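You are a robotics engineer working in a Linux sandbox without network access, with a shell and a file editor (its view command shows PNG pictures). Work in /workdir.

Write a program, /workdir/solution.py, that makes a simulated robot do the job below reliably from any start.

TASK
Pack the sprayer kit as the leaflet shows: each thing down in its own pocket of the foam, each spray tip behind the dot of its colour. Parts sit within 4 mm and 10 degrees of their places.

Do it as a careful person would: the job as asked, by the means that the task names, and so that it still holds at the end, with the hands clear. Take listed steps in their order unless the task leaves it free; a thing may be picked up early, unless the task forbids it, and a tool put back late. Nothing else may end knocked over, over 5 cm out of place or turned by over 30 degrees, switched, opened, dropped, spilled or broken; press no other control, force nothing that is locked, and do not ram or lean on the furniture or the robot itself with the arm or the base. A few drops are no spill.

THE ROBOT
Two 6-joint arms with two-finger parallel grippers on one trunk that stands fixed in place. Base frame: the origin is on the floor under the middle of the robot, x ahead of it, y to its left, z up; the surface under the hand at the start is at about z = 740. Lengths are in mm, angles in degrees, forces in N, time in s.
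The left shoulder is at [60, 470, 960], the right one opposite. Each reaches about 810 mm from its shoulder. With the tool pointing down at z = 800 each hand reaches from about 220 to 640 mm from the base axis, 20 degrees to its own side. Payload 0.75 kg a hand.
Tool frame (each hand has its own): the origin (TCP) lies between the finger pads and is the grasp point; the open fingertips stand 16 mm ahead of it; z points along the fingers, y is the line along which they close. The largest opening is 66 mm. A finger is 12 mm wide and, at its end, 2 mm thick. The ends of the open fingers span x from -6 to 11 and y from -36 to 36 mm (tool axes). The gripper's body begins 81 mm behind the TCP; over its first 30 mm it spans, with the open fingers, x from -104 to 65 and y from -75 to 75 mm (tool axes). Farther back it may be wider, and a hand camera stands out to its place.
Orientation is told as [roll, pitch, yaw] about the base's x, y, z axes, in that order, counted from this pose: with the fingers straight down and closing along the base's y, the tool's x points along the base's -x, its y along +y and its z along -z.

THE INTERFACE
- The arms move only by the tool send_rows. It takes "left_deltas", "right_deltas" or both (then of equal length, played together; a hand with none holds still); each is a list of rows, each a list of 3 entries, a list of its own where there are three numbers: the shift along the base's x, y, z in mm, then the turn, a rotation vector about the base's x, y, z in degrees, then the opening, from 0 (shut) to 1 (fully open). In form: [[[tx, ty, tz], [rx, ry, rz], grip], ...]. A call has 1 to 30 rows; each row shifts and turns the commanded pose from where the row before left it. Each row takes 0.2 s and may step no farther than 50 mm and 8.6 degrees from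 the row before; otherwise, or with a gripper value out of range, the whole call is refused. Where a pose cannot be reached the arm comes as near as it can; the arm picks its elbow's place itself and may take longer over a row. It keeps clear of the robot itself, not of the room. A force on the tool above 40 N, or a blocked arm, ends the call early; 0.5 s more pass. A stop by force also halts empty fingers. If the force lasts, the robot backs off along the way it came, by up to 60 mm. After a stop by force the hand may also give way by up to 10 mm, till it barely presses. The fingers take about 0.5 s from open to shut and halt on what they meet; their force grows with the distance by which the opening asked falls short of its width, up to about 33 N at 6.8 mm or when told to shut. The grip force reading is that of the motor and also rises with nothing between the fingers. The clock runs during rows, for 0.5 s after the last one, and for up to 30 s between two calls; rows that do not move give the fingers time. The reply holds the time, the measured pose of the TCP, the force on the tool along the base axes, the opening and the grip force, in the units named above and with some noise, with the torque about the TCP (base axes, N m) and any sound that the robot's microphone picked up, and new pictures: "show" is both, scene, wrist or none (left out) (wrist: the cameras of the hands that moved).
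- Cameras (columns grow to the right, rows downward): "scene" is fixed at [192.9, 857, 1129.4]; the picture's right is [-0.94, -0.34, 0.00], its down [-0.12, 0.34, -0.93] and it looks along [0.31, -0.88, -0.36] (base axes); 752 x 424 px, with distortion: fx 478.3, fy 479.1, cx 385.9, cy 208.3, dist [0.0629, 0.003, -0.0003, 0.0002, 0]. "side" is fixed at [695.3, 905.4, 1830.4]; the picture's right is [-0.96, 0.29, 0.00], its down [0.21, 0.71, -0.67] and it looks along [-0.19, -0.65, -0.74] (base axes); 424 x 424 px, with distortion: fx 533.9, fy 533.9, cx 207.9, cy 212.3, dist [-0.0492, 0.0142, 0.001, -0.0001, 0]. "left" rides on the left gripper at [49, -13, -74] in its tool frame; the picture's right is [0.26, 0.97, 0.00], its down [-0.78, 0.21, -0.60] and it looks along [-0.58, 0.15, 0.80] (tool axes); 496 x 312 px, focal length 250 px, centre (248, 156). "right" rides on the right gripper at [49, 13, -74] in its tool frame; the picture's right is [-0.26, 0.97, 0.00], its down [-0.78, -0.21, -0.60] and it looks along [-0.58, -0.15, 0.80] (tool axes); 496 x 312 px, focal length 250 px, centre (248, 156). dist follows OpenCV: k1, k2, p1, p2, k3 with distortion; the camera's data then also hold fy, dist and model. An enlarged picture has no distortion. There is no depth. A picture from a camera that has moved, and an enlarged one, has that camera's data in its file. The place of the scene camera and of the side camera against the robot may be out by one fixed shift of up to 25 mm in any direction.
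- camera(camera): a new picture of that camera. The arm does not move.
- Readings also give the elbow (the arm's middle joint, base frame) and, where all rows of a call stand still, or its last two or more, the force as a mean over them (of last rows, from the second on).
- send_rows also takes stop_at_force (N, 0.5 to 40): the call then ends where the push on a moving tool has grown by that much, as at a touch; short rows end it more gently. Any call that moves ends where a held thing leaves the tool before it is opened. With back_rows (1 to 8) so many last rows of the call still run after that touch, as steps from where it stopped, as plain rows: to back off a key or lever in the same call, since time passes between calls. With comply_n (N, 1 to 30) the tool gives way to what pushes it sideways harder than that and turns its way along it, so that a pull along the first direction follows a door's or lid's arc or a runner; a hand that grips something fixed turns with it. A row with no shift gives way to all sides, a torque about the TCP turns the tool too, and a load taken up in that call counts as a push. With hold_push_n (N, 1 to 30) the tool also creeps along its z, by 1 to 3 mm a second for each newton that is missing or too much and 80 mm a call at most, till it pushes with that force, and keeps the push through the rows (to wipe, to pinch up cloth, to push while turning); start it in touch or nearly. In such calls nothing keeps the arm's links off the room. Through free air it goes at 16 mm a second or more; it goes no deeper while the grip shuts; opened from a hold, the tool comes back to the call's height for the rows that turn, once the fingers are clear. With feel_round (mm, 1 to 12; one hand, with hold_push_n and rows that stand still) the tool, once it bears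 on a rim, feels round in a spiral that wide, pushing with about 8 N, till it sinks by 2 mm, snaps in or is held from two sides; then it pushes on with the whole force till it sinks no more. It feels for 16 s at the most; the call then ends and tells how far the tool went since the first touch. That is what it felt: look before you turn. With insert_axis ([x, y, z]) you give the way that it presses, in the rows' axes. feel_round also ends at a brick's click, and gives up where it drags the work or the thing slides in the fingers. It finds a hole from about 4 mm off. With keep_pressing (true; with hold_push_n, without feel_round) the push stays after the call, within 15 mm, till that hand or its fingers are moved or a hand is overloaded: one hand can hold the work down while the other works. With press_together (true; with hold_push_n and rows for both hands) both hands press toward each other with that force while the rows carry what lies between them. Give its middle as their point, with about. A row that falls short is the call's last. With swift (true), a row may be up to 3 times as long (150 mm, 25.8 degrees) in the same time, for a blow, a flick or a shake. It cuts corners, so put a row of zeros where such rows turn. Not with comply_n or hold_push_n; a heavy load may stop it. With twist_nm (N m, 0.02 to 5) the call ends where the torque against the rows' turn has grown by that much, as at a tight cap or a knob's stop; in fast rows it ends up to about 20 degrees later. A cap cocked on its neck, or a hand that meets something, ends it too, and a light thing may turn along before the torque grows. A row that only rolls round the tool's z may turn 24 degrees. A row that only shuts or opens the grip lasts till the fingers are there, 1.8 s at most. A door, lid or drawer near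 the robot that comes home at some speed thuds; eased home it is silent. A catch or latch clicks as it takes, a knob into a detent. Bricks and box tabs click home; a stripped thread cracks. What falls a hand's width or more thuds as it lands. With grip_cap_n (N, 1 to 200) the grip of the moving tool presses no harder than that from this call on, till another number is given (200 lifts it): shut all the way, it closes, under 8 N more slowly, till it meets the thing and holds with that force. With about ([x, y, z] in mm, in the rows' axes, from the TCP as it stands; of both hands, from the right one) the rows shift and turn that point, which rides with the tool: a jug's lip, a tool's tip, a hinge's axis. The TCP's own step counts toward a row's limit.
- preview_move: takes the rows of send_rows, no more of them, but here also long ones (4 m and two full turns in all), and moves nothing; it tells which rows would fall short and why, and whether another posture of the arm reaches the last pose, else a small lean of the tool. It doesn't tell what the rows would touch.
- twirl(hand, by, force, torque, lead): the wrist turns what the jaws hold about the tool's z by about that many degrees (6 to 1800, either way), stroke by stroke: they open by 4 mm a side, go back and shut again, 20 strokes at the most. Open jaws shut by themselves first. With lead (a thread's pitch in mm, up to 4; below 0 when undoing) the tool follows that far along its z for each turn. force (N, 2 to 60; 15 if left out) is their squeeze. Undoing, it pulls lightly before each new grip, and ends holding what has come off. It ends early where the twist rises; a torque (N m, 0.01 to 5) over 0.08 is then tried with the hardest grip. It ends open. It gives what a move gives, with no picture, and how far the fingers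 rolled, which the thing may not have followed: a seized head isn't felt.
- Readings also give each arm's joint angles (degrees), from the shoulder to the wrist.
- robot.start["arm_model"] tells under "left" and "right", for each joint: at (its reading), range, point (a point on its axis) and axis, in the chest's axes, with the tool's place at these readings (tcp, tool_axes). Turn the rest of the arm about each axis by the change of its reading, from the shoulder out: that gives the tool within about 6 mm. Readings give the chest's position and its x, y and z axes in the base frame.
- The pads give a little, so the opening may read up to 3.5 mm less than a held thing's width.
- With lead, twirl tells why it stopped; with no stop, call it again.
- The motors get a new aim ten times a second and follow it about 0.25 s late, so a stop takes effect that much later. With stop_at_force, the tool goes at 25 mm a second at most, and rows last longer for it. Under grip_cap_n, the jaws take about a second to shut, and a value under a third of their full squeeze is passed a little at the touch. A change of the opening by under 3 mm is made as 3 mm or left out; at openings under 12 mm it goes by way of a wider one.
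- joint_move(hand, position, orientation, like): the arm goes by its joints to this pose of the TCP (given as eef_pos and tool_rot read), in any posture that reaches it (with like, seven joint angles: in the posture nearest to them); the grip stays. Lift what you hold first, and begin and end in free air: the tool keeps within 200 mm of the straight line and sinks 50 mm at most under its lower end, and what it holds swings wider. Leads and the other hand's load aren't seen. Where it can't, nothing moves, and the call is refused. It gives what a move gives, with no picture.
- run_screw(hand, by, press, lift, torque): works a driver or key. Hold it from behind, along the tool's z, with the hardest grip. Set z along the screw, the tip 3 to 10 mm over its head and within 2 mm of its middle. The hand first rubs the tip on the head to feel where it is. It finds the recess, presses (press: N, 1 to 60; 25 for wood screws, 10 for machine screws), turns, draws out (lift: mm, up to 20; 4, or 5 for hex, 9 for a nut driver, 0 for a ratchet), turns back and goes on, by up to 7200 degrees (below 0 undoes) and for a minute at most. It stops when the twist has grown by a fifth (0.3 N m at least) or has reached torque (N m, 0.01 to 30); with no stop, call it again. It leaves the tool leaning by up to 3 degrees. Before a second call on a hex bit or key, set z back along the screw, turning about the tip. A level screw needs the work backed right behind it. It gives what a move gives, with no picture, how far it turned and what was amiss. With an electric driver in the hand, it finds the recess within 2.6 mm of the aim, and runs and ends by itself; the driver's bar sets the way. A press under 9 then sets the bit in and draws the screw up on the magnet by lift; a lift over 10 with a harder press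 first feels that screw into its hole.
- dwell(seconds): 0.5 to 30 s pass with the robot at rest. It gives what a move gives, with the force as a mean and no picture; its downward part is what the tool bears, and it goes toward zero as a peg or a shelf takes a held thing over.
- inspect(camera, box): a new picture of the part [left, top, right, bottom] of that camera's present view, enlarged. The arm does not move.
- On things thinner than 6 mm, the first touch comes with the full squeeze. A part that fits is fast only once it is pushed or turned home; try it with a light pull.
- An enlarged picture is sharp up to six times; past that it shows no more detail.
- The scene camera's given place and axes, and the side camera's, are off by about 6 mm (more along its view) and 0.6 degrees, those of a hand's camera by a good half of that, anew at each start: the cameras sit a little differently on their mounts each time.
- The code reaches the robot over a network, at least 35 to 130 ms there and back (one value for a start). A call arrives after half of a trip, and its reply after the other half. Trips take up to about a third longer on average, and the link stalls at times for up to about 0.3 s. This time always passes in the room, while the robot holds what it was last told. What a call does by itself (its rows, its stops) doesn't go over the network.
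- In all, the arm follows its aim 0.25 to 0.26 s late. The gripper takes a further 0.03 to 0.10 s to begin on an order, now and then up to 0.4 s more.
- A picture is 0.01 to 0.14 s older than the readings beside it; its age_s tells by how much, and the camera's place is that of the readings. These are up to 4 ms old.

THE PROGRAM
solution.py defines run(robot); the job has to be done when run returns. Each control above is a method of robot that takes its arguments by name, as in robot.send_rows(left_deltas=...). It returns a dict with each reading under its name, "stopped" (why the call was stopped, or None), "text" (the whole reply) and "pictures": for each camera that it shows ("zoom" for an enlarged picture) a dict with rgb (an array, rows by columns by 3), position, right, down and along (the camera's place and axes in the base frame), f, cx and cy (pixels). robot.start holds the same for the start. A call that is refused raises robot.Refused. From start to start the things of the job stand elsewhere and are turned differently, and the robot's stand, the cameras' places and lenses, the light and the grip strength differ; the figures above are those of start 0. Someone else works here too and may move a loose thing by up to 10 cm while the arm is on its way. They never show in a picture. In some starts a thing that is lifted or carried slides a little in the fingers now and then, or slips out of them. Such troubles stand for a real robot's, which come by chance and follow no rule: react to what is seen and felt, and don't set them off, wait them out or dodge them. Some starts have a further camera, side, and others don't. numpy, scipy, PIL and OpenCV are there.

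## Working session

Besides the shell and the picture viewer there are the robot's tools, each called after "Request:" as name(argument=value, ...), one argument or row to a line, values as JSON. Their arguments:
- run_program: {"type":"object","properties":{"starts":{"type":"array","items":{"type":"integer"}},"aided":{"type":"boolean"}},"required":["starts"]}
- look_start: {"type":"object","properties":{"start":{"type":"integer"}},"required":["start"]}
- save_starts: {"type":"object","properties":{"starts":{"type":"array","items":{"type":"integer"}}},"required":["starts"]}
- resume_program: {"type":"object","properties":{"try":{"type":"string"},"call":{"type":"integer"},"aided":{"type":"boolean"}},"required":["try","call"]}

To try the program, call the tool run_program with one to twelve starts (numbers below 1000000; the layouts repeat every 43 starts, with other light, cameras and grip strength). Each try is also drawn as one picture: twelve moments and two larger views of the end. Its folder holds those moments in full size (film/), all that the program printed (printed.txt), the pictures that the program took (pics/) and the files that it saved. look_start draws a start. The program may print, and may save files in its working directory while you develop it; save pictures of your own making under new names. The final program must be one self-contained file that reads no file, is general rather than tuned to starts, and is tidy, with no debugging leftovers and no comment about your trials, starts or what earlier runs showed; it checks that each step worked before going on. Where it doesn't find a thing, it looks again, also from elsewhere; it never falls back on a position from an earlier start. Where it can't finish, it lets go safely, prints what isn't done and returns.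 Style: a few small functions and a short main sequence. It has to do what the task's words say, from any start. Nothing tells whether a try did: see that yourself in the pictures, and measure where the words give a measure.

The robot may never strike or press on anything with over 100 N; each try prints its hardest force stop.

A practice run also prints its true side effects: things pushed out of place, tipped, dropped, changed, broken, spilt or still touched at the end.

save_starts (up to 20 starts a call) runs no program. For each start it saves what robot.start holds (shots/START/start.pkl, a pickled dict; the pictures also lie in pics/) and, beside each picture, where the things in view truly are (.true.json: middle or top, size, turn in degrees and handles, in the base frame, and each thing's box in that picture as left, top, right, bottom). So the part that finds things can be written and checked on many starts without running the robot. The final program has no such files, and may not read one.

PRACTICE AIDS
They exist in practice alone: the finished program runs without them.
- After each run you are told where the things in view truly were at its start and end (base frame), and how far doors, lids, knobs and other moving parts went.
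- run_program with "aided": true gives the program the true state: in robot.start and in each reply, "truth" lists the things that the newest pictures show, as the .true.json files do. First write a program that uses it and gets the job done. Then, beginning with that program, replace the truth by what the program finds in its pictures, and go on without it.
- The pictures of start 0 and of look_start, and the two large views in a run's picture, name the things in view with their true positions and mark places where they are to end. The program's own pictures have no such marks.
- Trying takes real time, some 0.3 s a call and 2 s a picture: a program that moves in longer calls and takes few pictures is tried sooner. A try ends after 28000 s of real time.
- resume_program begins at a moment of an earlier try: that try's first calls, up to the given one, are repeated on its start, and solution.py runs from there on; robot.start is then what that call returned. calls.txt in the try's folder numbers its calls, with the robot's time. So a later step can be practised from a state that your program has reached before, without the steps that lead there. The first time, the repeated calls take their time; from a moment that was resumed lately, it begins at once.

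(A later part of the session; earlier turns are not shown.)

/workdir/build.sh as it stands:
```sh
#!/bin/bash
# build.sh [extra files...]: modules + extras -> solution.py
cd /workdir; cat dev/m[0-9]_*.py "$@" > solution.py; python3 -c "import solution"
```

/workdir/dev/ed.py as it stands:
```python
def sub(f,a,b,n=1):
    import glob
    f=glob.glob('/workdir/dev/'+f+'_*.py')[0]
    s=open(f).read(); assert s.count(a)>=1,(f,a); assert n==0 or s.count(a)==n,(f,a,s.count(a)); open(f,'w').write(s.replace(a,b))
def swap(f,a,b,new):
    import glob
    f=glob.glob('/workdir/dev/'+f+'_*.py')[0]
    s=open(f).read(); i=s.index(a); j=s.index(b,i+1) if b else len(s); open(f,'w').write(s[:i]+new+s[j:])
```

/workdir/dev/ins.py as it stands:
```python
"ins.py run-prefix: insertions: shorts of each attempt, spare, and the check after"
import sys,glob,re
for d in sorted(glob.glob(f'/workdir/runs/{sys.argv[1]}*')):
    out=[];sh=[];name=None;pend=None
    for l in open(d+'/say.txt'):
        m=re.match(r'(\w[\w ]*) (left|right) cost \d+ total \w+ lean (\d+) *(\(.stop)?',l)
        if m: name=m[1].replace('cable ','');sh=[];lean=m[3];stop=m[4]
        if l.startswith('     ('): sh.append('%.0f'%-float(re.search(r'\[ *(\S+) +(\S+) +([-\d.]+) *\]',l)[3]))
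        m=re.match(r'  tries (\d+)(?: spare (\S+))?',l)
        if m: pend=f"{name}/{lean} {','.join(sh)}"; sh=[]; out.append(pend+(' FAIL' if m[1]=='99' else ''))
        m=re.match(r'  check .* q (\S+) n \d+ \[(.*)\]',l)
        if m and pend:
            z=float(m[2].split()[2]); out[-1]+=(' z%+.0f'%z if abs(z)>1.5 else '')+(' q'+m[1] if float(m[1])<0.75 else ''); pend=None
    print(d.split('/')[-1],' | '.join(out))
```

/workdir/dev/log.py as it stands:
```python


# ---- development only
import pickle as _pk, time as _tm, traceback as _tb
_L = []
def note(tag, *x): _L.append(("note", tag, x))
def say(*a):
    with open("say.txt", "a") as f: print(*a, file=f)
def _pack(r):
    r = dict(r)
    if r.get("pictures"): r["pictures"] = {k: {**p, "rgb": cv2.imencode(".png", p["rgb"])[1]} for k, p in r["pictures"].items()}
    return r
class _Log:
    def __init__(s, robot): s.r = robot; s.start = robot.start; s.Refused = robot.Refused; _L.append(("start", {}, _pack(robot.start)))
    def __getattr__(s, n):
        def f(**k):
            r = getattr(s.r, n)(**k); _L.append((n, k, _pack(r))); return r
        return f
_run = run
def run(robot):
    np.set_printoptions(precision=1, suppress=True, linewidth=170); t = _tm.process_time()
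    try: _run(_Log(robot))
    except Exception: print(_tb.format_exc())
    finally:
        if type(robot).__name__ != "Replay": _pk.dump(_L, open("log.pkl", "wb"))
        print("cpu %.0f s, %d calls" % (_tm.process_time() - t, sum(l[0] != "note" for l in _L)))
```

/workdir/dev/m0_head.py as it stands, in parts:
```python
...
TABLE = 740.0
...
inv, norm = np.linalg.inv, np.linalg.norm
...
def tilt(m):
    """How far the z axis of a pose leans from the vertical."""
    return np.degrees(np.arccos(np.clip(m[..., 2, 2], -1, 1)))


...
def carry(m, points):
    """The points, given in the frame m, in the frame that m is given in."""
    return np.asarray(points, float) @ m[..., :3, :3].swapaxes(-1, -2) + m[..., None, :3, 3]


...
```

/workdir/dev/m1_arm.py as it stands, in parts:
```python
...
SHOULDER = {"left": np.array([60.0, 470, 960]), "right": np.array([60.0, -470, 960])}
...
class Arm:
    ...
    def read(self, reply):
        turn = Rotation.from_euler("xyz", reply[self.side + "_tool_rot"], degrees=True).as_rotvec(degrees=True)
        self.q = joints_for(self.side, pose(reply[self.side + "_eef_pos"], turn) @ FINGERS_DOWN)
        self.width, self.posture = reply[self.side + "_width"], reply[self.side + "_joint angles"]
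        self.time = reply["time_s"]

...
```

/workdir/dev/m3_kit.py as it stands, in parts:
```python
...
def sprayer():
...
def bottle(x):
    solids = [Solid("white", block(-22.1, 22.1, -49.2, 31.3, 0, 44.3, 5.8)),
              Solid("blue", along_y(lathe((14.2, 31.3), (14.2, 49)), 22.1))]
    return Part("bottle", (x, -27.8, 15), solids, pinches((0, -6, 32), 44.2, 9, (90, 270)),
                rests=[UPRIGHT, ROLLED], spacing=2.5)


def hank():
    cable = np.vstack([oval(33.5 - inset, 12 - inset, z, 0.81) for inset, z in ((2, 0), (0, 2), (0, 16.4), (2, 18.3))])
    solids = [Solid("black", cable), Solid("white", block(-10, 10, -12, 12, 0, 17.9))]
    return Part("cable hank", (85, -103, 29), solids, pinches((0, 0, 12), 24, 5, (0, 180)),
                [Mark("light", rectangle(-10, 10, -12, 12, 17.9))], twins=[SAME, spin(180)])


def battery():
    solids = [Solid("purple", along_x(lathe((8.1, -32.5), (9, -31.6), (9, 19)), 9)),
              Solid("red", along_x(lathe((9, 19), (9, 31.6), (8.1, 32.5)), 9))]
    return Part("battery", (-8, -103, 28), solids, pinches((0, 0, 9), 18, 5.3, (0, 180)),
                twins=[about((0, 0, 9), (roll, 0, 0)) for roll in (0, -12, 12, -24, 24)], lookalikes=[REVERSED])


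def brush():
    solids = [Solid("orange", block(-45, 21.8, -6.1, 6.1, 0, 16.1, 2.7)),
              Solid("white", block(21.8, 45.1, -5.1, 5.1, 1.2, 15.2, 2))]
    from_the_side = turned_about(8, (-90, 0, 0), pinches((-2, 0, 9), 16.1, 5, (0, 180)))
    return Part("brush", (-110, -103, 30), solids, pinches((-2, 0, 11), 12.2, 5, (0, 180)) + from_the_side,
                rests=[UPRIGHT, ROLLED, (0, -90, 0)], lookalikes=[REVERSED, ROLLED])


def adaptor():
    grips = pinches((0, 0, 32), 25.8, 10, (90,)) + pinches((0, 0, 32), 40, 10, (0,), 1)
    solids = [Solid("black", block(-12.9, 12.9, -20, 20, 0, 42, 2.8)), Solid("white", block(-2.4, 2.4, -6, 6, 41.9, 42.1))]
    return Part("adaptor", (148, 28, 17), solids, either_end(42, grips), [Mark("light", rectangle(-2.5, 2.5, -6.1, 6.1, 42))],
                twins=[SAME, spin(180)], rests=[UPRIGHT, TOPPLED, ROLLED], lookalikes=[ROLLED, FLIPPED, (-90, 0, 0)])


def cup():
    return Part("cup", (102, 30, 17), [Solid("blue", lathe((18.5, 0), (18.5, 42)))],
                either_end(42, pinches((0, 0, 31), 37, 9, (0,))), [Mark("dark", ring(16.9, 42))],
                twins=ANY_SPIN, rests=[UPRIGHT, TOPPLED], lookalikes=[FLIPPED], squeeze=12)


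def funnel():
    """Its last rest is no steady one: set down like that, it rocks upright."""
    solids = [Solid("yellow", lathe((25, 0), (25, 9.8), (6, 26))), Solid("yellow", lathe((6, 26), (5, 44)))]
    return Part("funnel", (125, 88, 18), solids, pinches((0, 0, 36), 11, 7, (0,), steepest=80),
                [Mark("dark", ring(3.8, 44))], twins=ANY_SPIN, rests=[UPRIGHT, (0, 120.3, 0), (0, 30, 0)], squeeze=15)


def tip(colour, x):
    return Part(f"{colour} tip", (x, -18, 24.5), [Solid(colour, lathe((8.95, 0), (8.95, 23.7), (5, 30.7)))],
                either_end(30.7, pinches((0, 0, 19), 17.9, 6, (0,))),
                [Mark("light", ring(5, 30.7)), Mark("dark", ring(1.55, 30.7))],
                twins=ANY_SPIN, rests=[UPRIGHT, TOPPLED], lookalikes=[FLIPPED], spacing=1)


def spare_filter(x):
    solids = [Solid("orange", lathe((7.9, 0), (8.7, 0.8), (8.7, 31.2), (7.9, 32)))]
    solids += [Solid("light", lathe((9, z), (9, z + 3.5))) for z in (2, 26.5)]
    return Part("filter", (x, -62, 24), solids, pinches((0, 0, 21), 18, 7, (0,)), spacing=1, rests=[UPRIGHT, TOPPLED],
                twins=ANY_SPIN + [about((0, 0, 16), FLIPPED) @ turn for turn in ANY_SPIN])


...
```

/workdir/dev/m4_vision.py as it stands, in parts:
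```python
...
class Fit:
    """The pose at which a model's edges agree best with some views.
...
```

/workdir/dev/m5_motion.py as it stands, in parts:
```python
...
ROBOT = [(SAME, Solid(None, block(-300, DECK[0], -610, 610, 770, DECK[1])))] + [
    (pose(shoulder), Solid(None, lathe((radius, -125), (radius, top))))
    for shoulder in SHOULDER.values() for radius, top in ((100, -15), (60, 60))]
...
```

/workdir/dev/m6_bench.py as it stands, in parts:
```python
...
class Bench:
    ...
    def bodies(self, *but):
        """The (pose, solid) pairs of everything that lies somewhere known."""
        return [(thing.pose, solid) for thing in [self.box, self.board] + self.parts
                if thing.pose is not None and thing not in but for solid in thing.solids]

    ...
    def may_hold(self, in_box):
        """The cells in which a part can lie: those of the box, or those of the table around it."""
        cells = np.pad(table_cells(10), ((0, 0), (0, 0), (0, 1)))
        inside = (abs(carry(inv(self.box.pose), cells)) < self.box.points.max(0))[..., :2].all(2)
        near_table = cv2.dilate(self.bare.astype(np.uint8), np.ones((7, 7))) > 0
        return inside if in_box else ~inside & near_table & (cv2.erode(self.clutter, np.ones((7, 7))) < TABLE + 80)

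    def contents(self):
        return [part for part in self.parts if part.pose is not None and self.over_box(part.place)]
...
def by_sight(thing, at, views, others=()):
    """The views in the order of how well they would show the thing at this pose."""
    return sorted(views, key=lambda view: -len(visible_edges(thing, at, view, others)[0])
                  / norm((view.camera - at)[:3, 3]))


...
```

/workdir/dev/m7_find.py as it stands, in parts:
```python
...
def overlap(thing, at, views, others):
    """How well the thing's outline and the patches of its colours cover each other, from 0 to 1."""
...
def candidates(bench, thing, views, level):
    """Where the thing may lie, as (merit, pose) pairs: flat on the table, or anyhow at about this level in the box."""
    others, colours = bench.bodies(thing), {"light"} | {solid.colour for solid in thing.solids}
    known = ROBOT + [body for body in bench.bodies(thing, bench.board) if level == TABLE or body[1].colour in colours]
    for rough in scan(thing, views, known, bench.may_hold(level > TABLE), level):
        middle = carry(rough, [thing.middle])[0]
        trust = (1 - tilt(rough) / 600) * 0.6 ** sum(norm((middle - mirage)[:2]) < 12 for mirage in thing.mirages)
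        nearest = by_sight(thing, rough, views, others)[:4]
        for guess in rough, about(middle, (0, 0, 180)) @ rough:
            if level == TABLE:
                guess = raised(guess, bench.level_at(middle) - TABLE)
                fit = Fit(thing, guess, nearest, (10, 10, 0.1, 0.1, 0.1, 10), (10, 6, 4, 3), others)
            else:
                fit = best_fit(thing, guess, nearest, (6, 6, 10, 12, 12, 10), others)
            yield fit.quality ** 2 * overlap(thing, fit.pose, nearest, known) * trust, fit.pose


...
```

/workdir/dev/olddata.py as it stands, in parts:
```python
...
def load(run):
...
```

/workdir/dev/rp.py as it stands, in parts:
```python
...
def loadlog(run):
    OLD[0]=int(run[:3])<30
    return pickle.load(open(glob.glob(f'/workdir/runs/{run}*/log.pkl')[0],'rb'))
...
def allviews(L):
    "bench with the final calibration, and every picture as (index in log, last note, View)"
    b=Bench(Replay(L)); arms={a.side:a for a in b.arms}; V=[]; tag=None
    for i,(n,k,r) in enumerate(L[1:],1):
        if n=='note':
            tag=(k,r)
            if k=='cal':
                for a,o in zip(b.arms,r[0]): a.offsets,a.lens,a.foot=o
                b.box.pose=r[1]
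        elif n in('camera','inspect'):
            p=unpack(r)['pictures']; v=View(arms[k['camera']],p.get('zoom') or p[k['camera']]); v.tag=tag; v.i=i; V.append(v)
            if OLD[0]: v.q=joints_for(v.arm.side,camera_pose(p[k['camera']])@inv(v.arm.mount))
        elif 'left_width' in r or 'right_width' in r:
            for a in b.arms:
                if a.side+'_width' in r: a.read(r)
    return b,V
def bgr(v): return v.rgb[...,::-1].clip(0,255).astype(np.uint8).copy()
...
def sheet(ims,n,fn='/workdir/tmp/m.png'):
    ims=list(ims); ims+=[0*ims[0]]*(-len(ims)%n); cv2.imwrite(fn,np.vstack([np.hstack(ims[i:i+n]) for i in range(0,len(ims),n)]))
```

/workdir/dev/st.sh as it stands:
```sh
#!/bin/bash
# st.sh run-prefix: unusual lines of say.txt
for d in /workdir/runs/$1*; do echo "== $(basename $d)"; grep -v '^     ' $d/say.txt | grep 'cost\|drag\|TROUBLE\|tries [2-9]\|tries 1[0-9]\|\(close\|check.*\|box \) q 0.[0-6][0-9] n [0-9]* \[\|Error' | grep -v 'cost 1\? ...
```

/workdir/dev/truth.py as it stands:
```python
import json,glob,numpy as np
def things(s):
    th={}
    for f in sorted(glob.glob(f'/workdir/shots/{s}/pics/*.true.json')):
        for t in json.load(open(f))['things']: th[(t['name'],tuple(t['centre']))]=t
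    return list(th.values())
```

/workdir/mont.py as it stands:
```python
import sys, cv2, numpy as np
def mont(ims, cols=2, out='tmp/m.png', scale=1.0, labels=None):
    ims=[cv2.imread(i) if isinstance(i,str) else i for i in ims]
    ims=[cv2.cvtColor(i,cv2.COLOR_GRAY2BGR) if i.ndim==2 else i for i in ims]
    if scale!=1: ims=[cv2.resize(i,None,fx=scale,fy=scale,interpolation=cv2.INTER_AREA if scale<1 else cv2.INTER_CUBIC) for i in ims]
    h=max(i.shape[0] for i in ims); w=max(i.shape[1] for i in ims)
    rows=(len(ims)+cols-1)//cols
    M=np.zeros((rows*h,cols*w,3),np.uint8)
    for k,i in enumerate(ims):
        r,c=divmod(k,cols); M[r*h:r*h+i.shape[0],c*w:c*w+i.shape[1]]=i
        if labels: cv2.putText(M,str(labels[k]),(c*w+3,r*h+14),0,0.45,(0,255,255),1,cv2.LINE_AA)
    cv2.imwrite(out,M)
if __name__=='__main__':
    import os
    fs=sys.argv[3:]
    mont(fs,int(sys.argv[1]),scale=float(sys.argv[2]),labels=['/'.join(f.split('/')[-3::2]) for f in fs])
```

View /workdir/tmp/m.png

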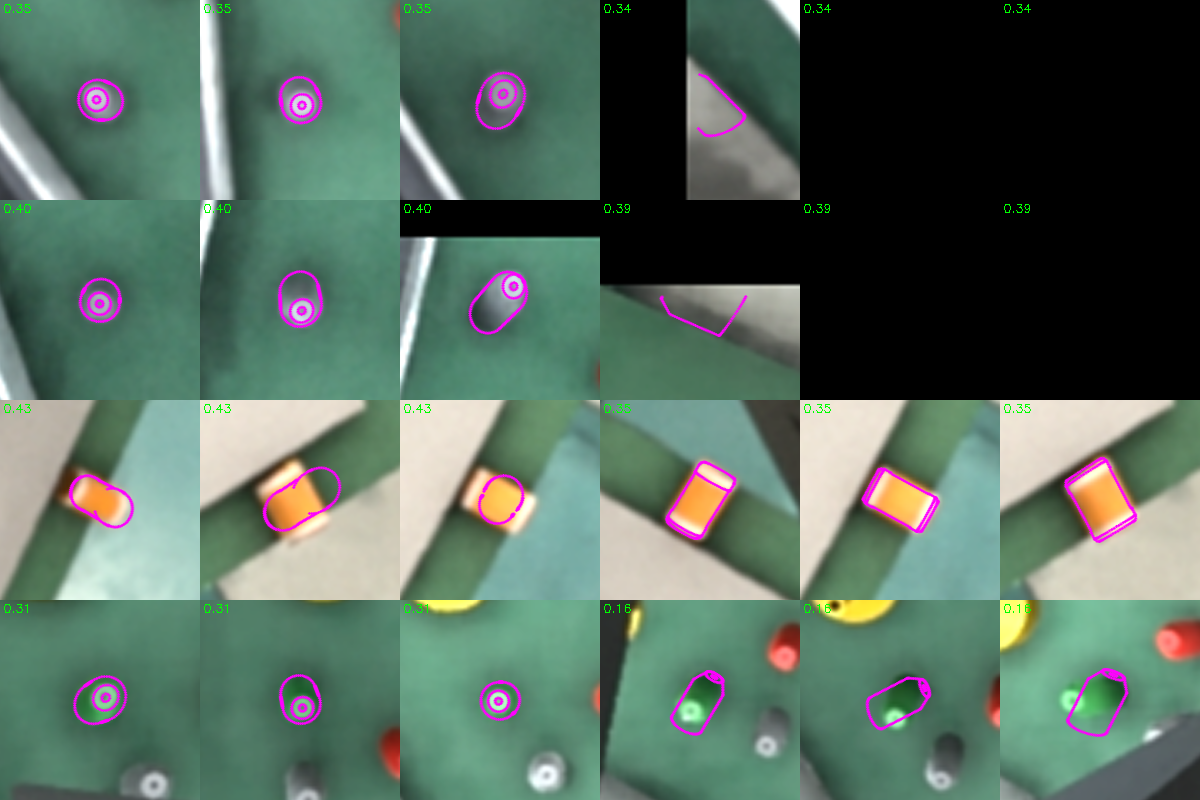

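```bash
cd /workdir && cat > tmp/f6.py <<'EOF'
exec(open('/workdir/dev/rp.py').read())
from truth import things
for run in ['028_start3','028_start8','024_start15','022_start6']:
    s=int(run.split('start')[1]); L=loadlog(run); b,V=allviews(L); sv=V[:24]
    b.parts=[sprayer(), bottle(-12), bottle(50), hank(), battery(), brush(), adaptor(), cup(), funnel(),tip('grey',154),tip('green',124),tip('red',94), spare_filter(105), spare_filter(145)]
    f=[l for l in L if l[0]=='note' and l[1]=='found'][0][2]; b.bare=f[2]; b.clutter=f[1]
    for t,p in zip([b.board]+b.parts,f[0]): t.pose=p
    tt=[t for t in things(s) if 'filter' in t['name'] and t['tilt']>45][0]
    p=min(b.parts[12:],key=lambda p:norm(p.place-tt['centre'])); p.pose=None; others=b.bodies(); print(run,tt['centre'],tt['yaw'])
    for m,at in sorted(candidates(b,p,sv,TABLE),key=lambda f:-f[0])[:8:2]:
        vs=by_sight(p,at,sv,others)[:4]; fit=Fit(p,at,vs,(0.1,)*6,(3,),others); fit1=Fit(p,at,vs,(1,1,.1,.1,.1,1),(1,1),others)
        print('  %.2f'%m,carry(at,[p.middle])[0],'tilt %.0f q %.2f n %d q1 %.2f ov %.2f'%(tilt(at),fit.quality,fit.seen,fit1.quality,overlap(p,at,vs,ROBOT+b.bodies(b.board))),[round(overlap(p,at,[v],ROBOT+b.bodies(b.board)),2) for v in vs],[round(Fit(p,at,[v],(0.1,)*6,(3,),others).quality,2) for v in vs])
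EOF
python3 tmp/f6.py
```

```text
028_start3 [245.0, -490.0, 749.0] -91.0
  0.43 [ 247.2  -487.85  756.  ] tilt 0 q 0.72 n 465 q1 0.71 ov 0.84 [np.float64(0.89), np.float64(0.84), np.float64(0.79), np.float64(0.83)] [0.74, 0.59, 0.81, 0.85]
  0.35 [ 247.99 -487.98  749.01] tilt 90 q 0.71 n 678 q1 0.89 ov 0.82 [np.float64(0.85), np.float64(0.82), np.float64(0.84), np.float64(0.76)] [0.82, 0.83, 0.59, 0.61]
  0.26 [ 242.53 -488.01  749.01] tilt 90 q 0.62 n 687 q1 0.58 ov 0.78 [np.float64(0.74), np.float64(0.76), np.float64(0.78), np.float64(0.85)] [0.73, 0.58, 0.59, 0.55]
  0.23 [ 710.5  -118.72  756.  ] tilt 0 q 0.48 n 513 q1 0.50 ov 0.93 [np.float64(0.94), np.float64(0.93), np.float64(0.9), np.float64(0.94)] [0.57, 0.46, 0.51, 0.4]
028_start8 [202.0, -225.0, 749.0] -91.0
  0.36 [ 207.02 -227.95  749.  ] tilt 90 q 0.81 n 698 q1 0.87 ov 0.59 [np.float64(0.61), np.float64(0.58), np.float64(0.59), np.float64(0.59)] [0.82, 0.87, 0.79, 0.78]
  0.24 [ 201.38 -228.07  756.01] tilt 0 q 0.53 n 562 q1 0.52 ov 0.83 [np.float64(0.94), np.float64(0.8), np.float64(0.76), np.float64(0.84)] [0.72, 0.44, 0.47, 0.53]
  0.18 [ 193.77 -227.8   749.  ] tilt 90 q 0.53 n 689 q1 0.55 ov 0.78 [np.float64(0.76), np.float64(0.78), np.float64(0.69), np.float64(0.9)] [0.55, 0.55, 0.49, 0.5]
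  0.17 [ 200.76 -235.67  749.  ] tilt 90 q 0.51 n 711 q1 0.54 ov 0.70 [np.float64(0.74), np.float64(0.78), np.float64(0.66), np.float64(0.61)] [0.51, 0.45, 0.49, 0.62]
024_start15 [437.0, -178.0, 749.0] -6.0
  0.57 [ 441.29 -174.81  749.  ] tilt 90 q 0.91 n 722 q1 0.90 ov 0.85 [np.float64(0.86), np.float64(0.85), np.float64(0.86), np.float64(0.83)] [0.99, 0.86, 0.95, 0.86]
  0.28 [ 441.77 -175.25  756.  ] tilt 0 q 0.57 n 519 q1 0.59 ov 0.84 [np.float64(0.84), np.float64(0.82), np.float64(0.89), np.float64(0.81)] [0.48, 0.5, 0.79, 0.55]
  0.22 [ 441.04 -182.    756.  ] tilt 0 q 0.55 n 523 q1 0.59 ov 0.72 [np.float64(0.72), np.float64(0.7), np.float64(0.83), np.float64(0.69)] [0.42, 0.54, 0.86, 0.44]
  0.18 [ 432.71 -174.12  749.01] tilt 90 q 0.56 n 696 q1 0.60 ov 0.70 [np.float64(0.67), np.float64(0.68), np.float64(0.69), np.float64(0.77)] [0.53, 0.37, 0.61, 0.56]
022_start6 [314.0, -311.0, 749.0] 97.0
  0.58 [ 316.05 -310.61  749.03] tilt 90 q 0.88 n 690 q1 0.94 ov 0.88 [np.float64(0.81), np.float64(0.93), np.float64(0.91), np.float64(0.86)] [0.76, 0.98, 0.84, 0.94]
  0.28 [ 310.92 -311.68  749.03] tilt 90 q 0.61 n 680 q1 0.62 ov 0.80 [np.float64(0.72), np.float64(0.76), np.float64(0.82), np.float64(0.94)] [0.77, 0.73, 0.38, 0.56]
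  0.24 [ 322.99 -310.01  749.03] tilt 90 q 0.67 n 658 q1 0.67 ov 0.63 [np.float64(0.69), np.float64(0.66), np.float64(0.6), np.float64(0.56)] [0.64, 0.67, 0.64, 0.78]
  0.19 [703.9   -9.02 756.  ] tilt 0 q 0.45 n 586 q1 0.49 ov 0.92 [np.float64(0.94), np.float64(0.88), np.float64(0.91), np.float64(0.98)] [0.5, 0.52, 0.4, 0.42]
```

```bash
cd /workdir && cat > tmp/edit.py <<'EOF'
import sys; sys.path.insert(0,'/workdir/dev')
from ed import *
sub('m7',"(10, 10, 0.1, 0.1, 0.1, 10), (10, 6, 4, 3), others)","(10, 10, 0.1, 0.1, 0.1, 10), (10, 6, 4, 2, 1), others)")
sub('m6','''        near_table = cv2.dilate(self.bare.astype(np.uint8), np.ones((7, 7))) > 0
        return inside if in_box else ~inside & near_table & (cv2.erode(self.clutter, np.ones((7, 7))) < TABLE + 80)''',
'''        near_table = cv2.dilate(self.bare.astype(np.uint8), np.ones((7, 7))) > 0
        in_reach = np.min([norm((cells - shoulder)[..., :2], axis=2) for shoulder in SHOULDER.values()], 0) < 720
        low = cv2.erode(self.clutter, np.ones((7, 7))) < TABLE + 80
        return inside if in_box else ~inside & near_table & in_reach & low''')
EOF
python3 tmp/edit.py; ./build.sh dev/log.py
nohup python3 tmp/f4.py 028_start9 026_start1 028_start8 028_start3 027_start17 027_start18 026_start12 026_start16 022_start6 024_start4 023_start10 023_start7 022_start5 024_start15 > tmp/o1.txt 2>&1 &
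```

```text
(no output)
```

Request:
run_program(
  starts=[9,8,17,18],
  aided=true,
)

```text
start 9: the program ran to its end; ended at 1332 s after 752 calls; force stops 0; side effects: none; picture: runs/030_start9/film.png
truly, at the start (base frame, mm): kit box middle [445.0, -2.0, 772.0], turned -89.0 degrees; cordless sprayer middle [523.0, 355.0, 764.0], turned -89.0 degrees; refill bottle middle [471.0, 301.0, 762.0], turned -92.0 degrees; refill bottle middle [344.0, 275.0, 762.0], turned -55.0 degrees; cleaning brush middle [339.0, 485.0, 748.0], turned -44.0 degrees; spare battery middle [412.0, -460.0, 749.0], turned 89.0 degrees; banded cable hank middle [268.0, 60.0, 749.0], turned 101.0 degrees; small funnel middle [482.0, -414.0, 762.0], turned 86.0 degrees; dosing cup middle [581.0, -248.0, 761.0], turned -166.0 degrees; charging adaptor middle [598.0, -322.0, 761.0], turned -67.0 degrees; spray tip middle [511.0, -277.0, 755.0], turned -80.0 degrees; spray tip middle [566.0, -449.0, 755.0], turned -125.0 degrees; spray tip middle [477.0, -218.0, 755.0], turned -63.0 degrees; spare filter middle [515.0, -349.0, 756.0], turned 137.0 degrees; spare filter middle [315.0, -335.0, 764.0], turned 152.0 degrees; kitting board middle [328.0, -310.0, 746.0], turned -90.0 degrees
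truly, at the end (base frame, mm): kit box middle [442.0, -5.0, 772.0], turned -90.0 degrees; cordless sprayer middle [466.0, 45.0, 777.0], turned -90.0 degrees; refill bottle middle [415.0, -54.0, 777.0], turned -90.0 degrees; refill bottle middle [414.0, 8.0, 777.0], turned -90.0 degrees; cleaning brush middle [339.0, 105.0, 778.0], turned -91.0 degrees; spare battery middle [340.0, 2.0, 777.0], turned -90.0 degrees; banded cable hank middle [339.0, -91.0, 778.0], turned 90.0 degrees; small funnel middle [530.0, -131.0, 780.0], turned 45.0 degrees; dosing cup middle [471.0, -108.0, 778.0], turned -38.0 degrees; charging adaptor middle [469.0, -152.0, 778.0], turned -90.0 degrees; spray tip middle [424.0, -99.0, 780.0], turned 40.0 degrees; spray tip middle [424.0, -129.0, 780.0], turned 23.0 degrees; spray tip middle [423.0, -160.0, 780.0], turned 67.0 degrees; spare filter middle [379.0, -110.0, 780.0], turned -75.0 degrees; spare filter middle [381.0, -150.0, 780.0], turned 175.0 degrees; kitting board middle [328.0, -310.0, 746.0], turned -90.0 degrees
Done: each part was seen to lie in its pocket.
cpu 153 s, 753 calls

start 8: the program ran to its end; ended at 1828 s after 936 calls; force stops 0; side effects: none; picture: runs/030_start8/film.png
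truly, at the start (base frame, mm): kit box middle [389.0, 19.0, 772.0], turned 82.0 degrees; cordless sprayer middle [468.0, 355.0, 764.0], turned -90.0 degrees; refill bottle middle [414.0, 287.0, 762.0], turned -75.0 degrees; refill bottle middle [287.0, 280.0, 762.0], turned -92.0 degrees; cleaning brush middle [268.0, 492.0, 748.0], turned -62.0 degrees; spare battery middle [239.0, -523.0, 749.0], turned -170.0 degrees; banded cable hank middle [305.0, 387.0, 749.0], turned -86.0 degrees; small funnel middle [487.0, -493.0, 762.0], turned 12.0 degrees; dosing cup middle [539.0, -274.0, 761.0], turned -112.0 degrees; charging adaptor middle [375.0, -443.0, 761.0], turned 127.0 degrees; spray tip middle [400.0, -280.0, 755.0], turned -108.0 degrees; spray tip middle [522.0, -398.0, 755.0], turned -76.0 degrees; spray tip middle [421.0, -213.0, 755.0], turned -77.0 degrees; spare filter middle [310.0, -501.0, 756.0], turned 61.0 degrees; spare filter middle [202.0, -225.0, 749.0], turned -91.0 degrees; kitting board middle [278.0, -310.0, 746.0], turned -90.0 degrees
truly, at the end (base frame, mm): kit box middle [391.0, 20.0, 772.0], turned 81.0 degrees; cordless sprayer middle [360.0, -28.0, 777.0], turned 81.0 degrees; refill bottle middle [416.0, 3.0, 777.0], turned 82.0 degrees; refill bottle middle [426.0, 64.0, 777.0], turned 81.0 degrees; cleaning brush middle [475.0, -104.0, 778.0], turned 81.0 degrees; spare battery middle [490.0, -3.0, 777.0], turned 81.0 degrees; banded cable hank middle [504.0, 89.0, 778.0], turned 82.0 degrees; small funnel middle [323.0, 158.0, 780.0], turned 129.0 degrees; dosing cup middle [377.0, 125.0, 778.0], turned -67.0 degrees; charging adaptor middle [386.0, 171.0, 778.0], turned -99.0 degrees; spray tip middle [423.0, 111.0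, 780.0], turned -122.0 degrees; spray tip middle [428.0, 139.0, 780.0], turned 52.0 degrees; spray tip middle [432.0, 169.0, 780.0], turned -74.0 degrees; spare filter middle [467.0, 114.0, 780.0], turned -138.0 degrees; spare filter middle [473.0, 154.0, 780.0], turned -86.0 degrees; kitting board middle [278.0, -310.0, 746.0], turned -90.0 degrees
Done: each part was seen to lie in its pocket.
cpu 164 s, 937 calls

start 17: the program ran to its end; ended at 1762 s after 995 calls; force stops 0; side effects: none; picture: runs/030_start17/film.png
truly, at the start (base frame, mm): kit box middle [457.0, -88.0, 772.0], turned -81.0 degrees; cordless sprayer middle [515.0, 305.0, 764.0], turned -103.0 degrees; refill bottle middle [431.0, 186.0, 762.0], turned -84.0 degrees; refill bottle middle [294.0, 177.0, 762.0], turned -143.0 degrees; cleaning brush middle [363.0, 358.0, 748.0], turned 84.0 degrees; spare battery middle [291.0, -600.0, 749.0], turned -36.0 degrees; banded cable hank middle [296.0, 392.0, 749.0], turned -4.0 degrees; small funnel middle [592.0, -380.0, 762.0], turned 151.0 degrees; dosing cup middle [525.0, -494.0, 761.0], turned -161.0 degrees; charging adaptor middle [439.0, -544.0, 761.0], turned -79.0 degrees; spray tip middle [525.0, -378.0, 755.0], turned 64.0 degrees; spray tip middle [448.0, -419.0, 755.0], turned -77.0 degrees; spray tip middle [450.0, -334.0, 755.0], turned -157.0 degrees; spare filter middle [266.0, -167.0, 756.0], turned -12.0 degrees; spare filter middle [469.0, -608.0, 756.0], turned 57.0 degrees; kitting board middle [328.0, -410.0, 746.0], turned -90.0 degrees
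truly, at the end (base frame, mm): kit box middle [457.0, -89.0, 772.0], turned -81.0 degrees; cordless sprayer middle [473.0, -37.0, 777.0], turned -81.0 degrees; refill bottle middle [428.0, -81.0, 777.0], turned -81.0 degrees; refill bottle middle [436.0, -143.0, 777.0], turned -82.0 degrees; cleaning brush middle [337.0, 6.0, 778.0], turned -82.0 degrees; spare battery middle [353.0, -96.0, 777.0], turned -81.0 degrees; banded cable hank middle [367.0, -189.0, 778.0], turned 99.0 degrees; small funnel middle [563.0, -198.0, 780.0], turned -79.0 degrees; dosing cup middle [502.0, -185.0, 778.0], turned -19.0 degrees; charging adaptor middle [505.0, -232.0, 778.0], turned 99.0 degrees; spray tip middle [452.0, -184.0, 780.0], turned -150.0 degrees; spray tip middle [456.0, -214.0, 780.0], turned -62.0 degrees; spray tip middle [461.0, -244.0, 780.0], turned 45.0 degrees; spare filter middle [416.0, -242.0, 780.0], turned -177.0 degrees; spare filter middle [411.0, -202.0, 780.0], turned -126.0 degrees; kitting board middle [328.0, -410.0, 746.0], turned -90.0 degrees
the cable hank is not where it was
Done: each part was seen to lie in its pocket.
cpu 193 s, 996 calls

start 18: the program ran to its end; ended at 1782 s after 991 calls; force stops 0; side effects: none; picture: runs/030_start18/film.png
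truly, at the start (base frame, mm): kit box middle [392.0, -147.0, 772.0], turned -89.0 degrees; cordless sprayer middle [520.0, 236.0, 764.0], turned -96.0 degrees; refill bottle middle [408.0, 147.0, 762.0], turned -90.0 degrees; refill bottle middle [301.0, 200.0, 762.0], turned -159.0 degrees; cleaning brush middle [383.0, 254.0, 748.0], turned -93.0 degrees; spare battery middle [608.0, -564.0, 749.0], turned -83.0 degrees; banded cable hank middle [328.0, 337.0, 749.0], turned 176.0 degrees; small funnel middle [559.0, -464.0, 762.0], turned -130.0 degrees; dosing cup middle [533.0, -628.0, 761.0], turned -151.0 degrees; charging adaptor middle [522.0, -374.0, 761.0], turned 55.0 degrees; spray tip middle [563.0, -551.0, 755.0], turned -176.0 degrees; spray tip middle [437.0, -513.0, 755.0], turned -59.0 degrees; spray tip middle [599.0, -302.0, 755.0], turned -144.0 degrees; spare filter middle [418.0, -403.0, 756.0], turned -65.0 degrees; spare filter middle [604.0, -226.0, 756.0], turned 117.0 degrees; kitting board middle [328.0, -460.0, 746.0], turned -90.0 degrees
truly, at the end (base frame, mm): kit box middle [392.0, -147.0, 772.0], turned -90.0 degrees; cordless sprayer middle [416.0, -96.0, 777.0], turned -88.0 degrees; refill bottle middle [364.0, -196.0, 777.0], turned -90.0 degrees; refill bottle middle [364.0, -136.0, 777.0], turned -90.0 degrees; cleaning brush middle [289.0, -37.0, 778.0], turned -90.0 degrees; spare battery middle [290.0, -139.0, 777.0], turned -89.0 degrees; banded cable hank middle [291.0, -232.0, 778.0], turned -90.0 degrees; small funnel middle [481.0, -271.0, 780.0], turned 46.0 degrees; dosing cup middle [423.0, -250.0, 778.0], turned 13.0 degrees; charging adaptor middle [423.0, -296.0, 778.0], turned 90.0 degrees; spray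 tip middle [374.0, -241.0, 780.0], turned -129.0 degrees; spray tip middle [376.0, -271.0, 780.0], turned 46.0 degrees; spray tip middle [376.0, -301.0, 780.0], turned 166.0 degrees; spare filter middle [330.0, -253.0, 780.0], turned -48.0 degrees; spare filter middle [332.0, -292.0, 780.0], turned -65.0 degrees; kitting board middle [328.0, -460.0, 746.0], turned -90.0 degrees
the right arm was stopped: it cannot get there
the bottle is not where it was
something is in the way of the right hand
Done: each part was seen to lie in its pocket.
cpu 222 s, 992 calls
```

```bash
cd /workdir; grep -v 'cpu\|bottle best\|filter best 0.[5-9]' tmp/o1.txt; python3 dev/ins.py 030; dev/st.sh 030; cat runs/030_start18/printed.txt | head; tail -3 runs/030_start18/calls.txt
```

```text
== 028_start9 24 0.3
grey tip    err [2.3 1.1 0.3] tilt 0 0 dyaw -105 [0.36 0.36 0.18 0.17] <<<
== 026_start1 24 -0.4
brush best 0.62 far 0.19 other rest 0.41
green tip   err [-0.4 -0.5  0.4] tilt 0 0 dyaw 165 [0.39 0.37 0.37 0.37] <<<
== 028_start8 24 1.2
brush best 0.50 far 0.15 other rest 0.38
filter      err [ 7.5 -1.6 -0. ] tilt 90 90 dyaw -91 [0.39 0.39 0.23 0.23] <<<
== 028_start3 24 -0.5
adaptor best 0.78 far 0.02 other rest 0.65
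== 027_start17 24 0.2
brush best 0.52 far 0.13 other rest 0.37
adaptor best 0.87 far 0.05 other rest 0.62
== 027_start18 24 1.7
brush best 0.49 far 0.09 other rest 0.29
== 026_start12 24 -0.5
brush best 0.68 far 0.21 other rest 0.56
adaptor best 0.81 far 0.01 other rest 0.65
== 026_start16 24 -0.8
brush best 0.73 far 0.11 other rest 0.51
adaptor best 0.80 far 0.02 other rest 0.65
== 022_start6 24 -0.6
adaptor best 0.78 far 0.07 other rest 0.60
grey tip    err [-1.3  0.3  0.4] tilt 0 0 dyaw 24 [0.39 0.39 0.11 0.07] <<<
== 024_start4 24 -0.0
brush best 0.67 far 0.16 other rest 0.59
adaptor best 0.80 far 0.03 other rest 0.58
Traceback (most recent call last):
  File "/workdir/tmp/f4.py", line 8, in <module>
    L=loadlog(run); b,V=allviews(L)
                        ~~~~~~~~^^^
  File "<string>", line 37, in allviews
KeyError: 'right'
030_start17 sprayer/43 3 | bottle/15 0 | bottle/30 -1 | hank/24 -0 | battery/23 1 | brush/20 0 | adaptor/25 1 | cup/25 0 | funnel/25 1 | grey tip/25 1 | green tip/25 1 | red tip/25 0 | filter/25 -0 | filter/25 -1
030_start18 sprayer/28 1 | bottle/15 0 | bottle/25 -0 | hank/19 1 | battery/33 1 | brush/25 3,1 | adaptor/25 0 | cup/25 -1 | funnel/25 0 | grey tip/25 -2 | green tip/25 0 | red tip/25 1 | filter/25 1 | filter/25 -1
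030_start8 sprayer/12 0 | bottle/25 1 | bottle/25 -0 | hank/20 -0 | battery/28 0 | brush/35 -1 | adaptor/45 2 | cup/35 -1 | funnel/35 5 | grey tip/25 0 | green tip/40 0 | red tip/35 1 | filter/40 -1 | filter/24 1
030_start9 sprayer/18 1 | bottle/25 -0 | bottle/30 -1 | hank/5 -0 | battery/15 0 | brush/25 0 | adaptor/30 -0 | cup/25 -1 | funnel/25 1 | grey tip/25 0 | green tip/25 1 | red tip/25 0 | filter/25 1 | filter/25 1
== 030_start17
  close q 0.09 n 15 [  5.1  -0.4   0.1  -0.2   0.1 -10.8  -0.1]
TROUBLE the cable hank is not where it was 
battery right cost 39 total 39 lean 23 
== 030_start18
sprayer left cost 3 total 64 lean 23 ('stop', array([ 345.2, -105. ,  774.2]), 3)
  close q 0.45 n 69 [-16.1  -0.9   0.5  -0.1   0.7   0.    0.4]
TROUBLE the bottle is not where it was 
battery right cost 149 total 149 lean 24 
TROUBLE something is in the way of the right hand 
battery right cost 121 total 121 lean 33 
  tries 2 spare 2.3
== 030_start8
filter right cost 10 total 67 lean 41 ('stop', array([376.,  34., 777.]), 0)
== 030_start9
cable hank right cost 34 total 34 lean 5 
  box  q 0.69 n 173 [-0.4 -0.3 -0.1  0.1 -0.  -0.   0.1]
  box  q 0.68 n 312 [ 0.5  0.3  0.  -0.1  0.1  0.1  0. ]
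  box  q 0.60 n 183 [ 0.1 -0.6 -0.1  0.1 -0.2 -0.3  0. ]
  box  q 0.62 n 232 [ 0.  -0.8 -0.2  0.2 -0.1  0.  -0.2]
  box  q 0.69 n 171 [-0.2 -0.3 -0.1  0.2 -0.   0.   0.2]
the right arm was stopped: it cannot get there
the bottle is not where it was
something is in the way of the right hand
Done: each part was seen to lie in its pocket.
cpu 222 s, 992 calls
989 1774.2 s camera
990 1776.2 s send_rows
991 1781.6 s send_rows
```

```bash
cd /workdir && sed -i "s/camera_pose(p\[k\['camera'\]\])/camera_pose(p.get('zoom') or p[k['camera']])/" dev/rp.py; n=$(grep -n 'battery right cost 149' runs/030_start18/say.txt | cut -d: -f1); sed -n "$n,+12p" runs/030_start18/say.txt | cut -c1-140; python3 - <<'EOF'
import pickle
L=pickle.load(open('/workdir/runs/030_start18/log.pkl','rb'))
I=[i for i,l in enumerate(L) if l[0]=='note' and l[1]=='close' and l[2][0]=='battery']; print(I)
for i in range(I[1]-2,I[1]+10):
    l=L[i]
    if l[0]=='send_rows': print(i,l[2]['right_eef_pos'],l[2]['right_tool_rot'],l[2]['right_ft_force'],l[2]['right_width'])
for i,l in enumerate(L):
    if l[0]=='send_rows' and 'out of reach' in l[2]['text']: print(i,l[2]['right_eef_pos'],l[2]['right_tool_rot'],l[2]['right_joint angles'],[x for x in l[2]['text'].split('\n') if 'reach' in x])
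EOF
cat > tmp/w1.py <<'EOF'
"w1.py run i...: the pictures nearest to these log indices"
exec(open('/workdir/dev/rp.py').read())
L=loadlog(sys.argv[1]); b,V=allviews(L); ims=[]
for i in sys.argv[2:]:
    v=min(V,key=lambda v:abs(v.i-int(i))); im=cv2.convertScaleAbs(bgr(v),alpha=1.3); cv2.putText(im,str(v.i),(3,14),0,0.5,(0,255,0)); ims.append(im)
sheet(ims,2)
EOF
python3 tmp/w1.py 030_start18 $(python3 -c "
import pickle
L=pickle.load(open('/workdir/runs/030_start18/log.pkl','rb'))
print(*[i-1 for i,l in enumerate(L) if l[0]=='note' and l[1]=='close' and l[2][0]=='battery'])")
```

```text
battery right cost 149 total 149 lean 24 
  close q 1.00 n 85 [ 0.5 -1.   0.1 -0.1 -0.   0.1  0.3]
  close q 0.98 n 119 [ 0.2  2.4 -1.4 -1.9 -0.3 -0.7  0.5]
TROUBLE something is in the way of the right hand 
  rivals [316. 242.]
  check battery q 0.96 n 344 [ 2.4 -1.5  1.   1.6  2.8  0.1  0.3]
battery right cost 121 total 121 lean 33 
  close q 1.00 n 121 [ 0.9  0.2 -0.7 -0.1 -0.  -0.1  0.3]
  close q 1.00 n 119 [ 0.1  0.1 -0.7  0.1 -0.  -0.1  0.6]
  grip 16.4/18.0 q 0.98 n 65 [ 0.1 -0.8  0.  -0.   0.  -0.5  0.9] [ 0.4 -0.4 -1.8]
  held q 1.00 n 66 | q 0.97 n 63 [-0.5  0.2 -2.1 -0.6  3.5 -0.2 -0.1] True
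  held q 0.95 n 63 | q 1.00 n 66 [ 0.1  0.3 -1.6 -0.6  1.6 -0.2 -0.1] True
  box  q 0.92 n 171 [-0.2  0.6 -0.  -0.1 -0.  -0.1 -0.1]
[565, 570, 589, 592]
568 [606.0, -556.5, 810.7] [-24.5, 8.9, 99.7] [16.2, -2.3, -5.9] 65.8
571 [608.2, -552.0, 802.5] [-25.3, 10.5, 98.9] [2.3, -1.3, 5.3] 29.8
572 [607.6, -552.2, 799.6] [-25.3, 10.7, 98.9] [2.3, -0.9, 5.1] 29.8
573 [603.2, -551.8, 796.6] [-24.2, 10.5, 99.1] [1.1, 0.0, 2.9] 29.8
574 [607.3, -552.3, 782.1] [-25.1, 10.5, 98.8] [-11.4, 1.6, 5.7] 29.8
575 [608.5, -551.1, 769.9] [-26.0, 10.6, 98.9] [-1.1, 0.6, 12.4] 29.2
576 [610.0, -551.2, 767.9] [-25.4, 10.4, 98.9] [-9.4, 2.5, 14.0] 28.8
577 [610.3, -551.2, 767.6] [-25.6, 10.4, 98.9] [1.1, 1.3, 15.6] 28.4
578 [610.6, -551.0, 768.4] [-25.8, 10.3, 98.8] [4.9, 0.6, 17.3] 32.8
579 [602.5, -553.8, 848.2] [-22.7, 10.0, 98.6] [0.0, 0.5, -8.2] 34.4
58 [211.2, -380.0, 842.8] [7.2, 7.5, 123.8] [38.5, -10.3, 0.0, 149.3, -9.1, 49.2, -78.5] ["right hand out of reach, approached as far as the arm can: row 29 (row 29: the arm would meet the robot's body; short by 5.0 mm and 4.0 degrees)"]
```

View /workdir/tmp/m.png

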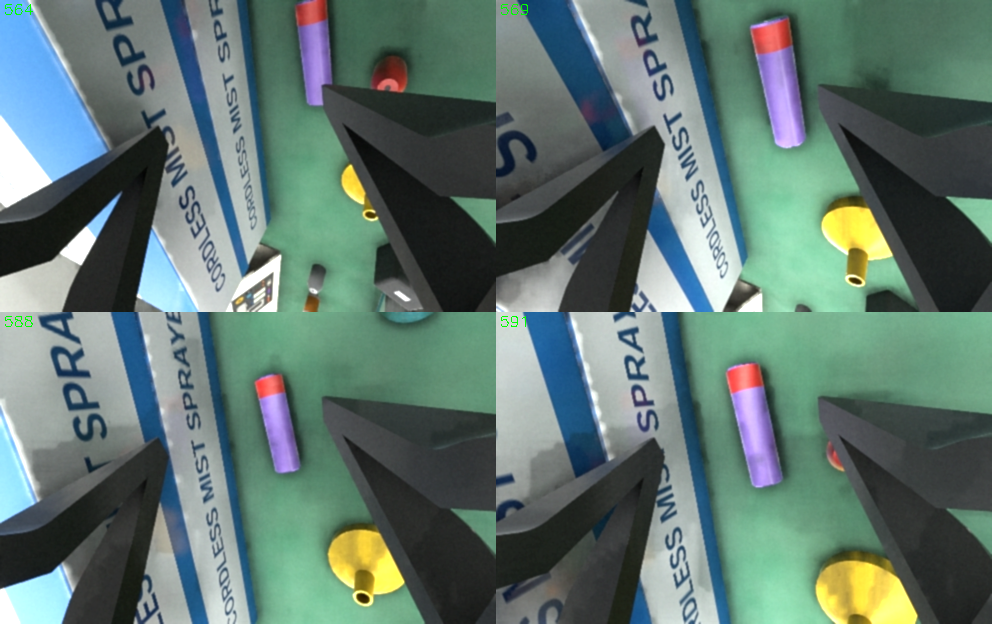

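```bash
cd /workdir && ls tmp/*.png pics | head -30; grep -l inspect runs/*/calls.txt | head; ls runs/003_start0/pics | head -20
```

```text
tmp/a.png
tmp/left.png
tmp/m.png
tmp/m1.png
tmp/m2.png
tmp/right.png

pics:
runs/003_start0/calls.txt
runs/004_start2/calls.txt
runs/005_start1/calls.txt
runs/005_start2/calls.txt
runs/005_start5/calls.txt
runs/006_start3/calls.txt
runs/013_start0/calls.txt
runs/023_start10/calls.txt
runs/023_start7/calls.txt
000_left.json
000_left.png
000_right.json
000_right.png
000_scene.json
000_scene.png
000_side.json
000_side.png
001_zoom.json
001_zoom.png
002_zoom.json
002_zoom.png
003_zoom.json
003_zoom.png
004_zoom.json
004_zoom.png
005_zoom.json
005_zoom.png
006_zoom.json
006_zoom.png
```

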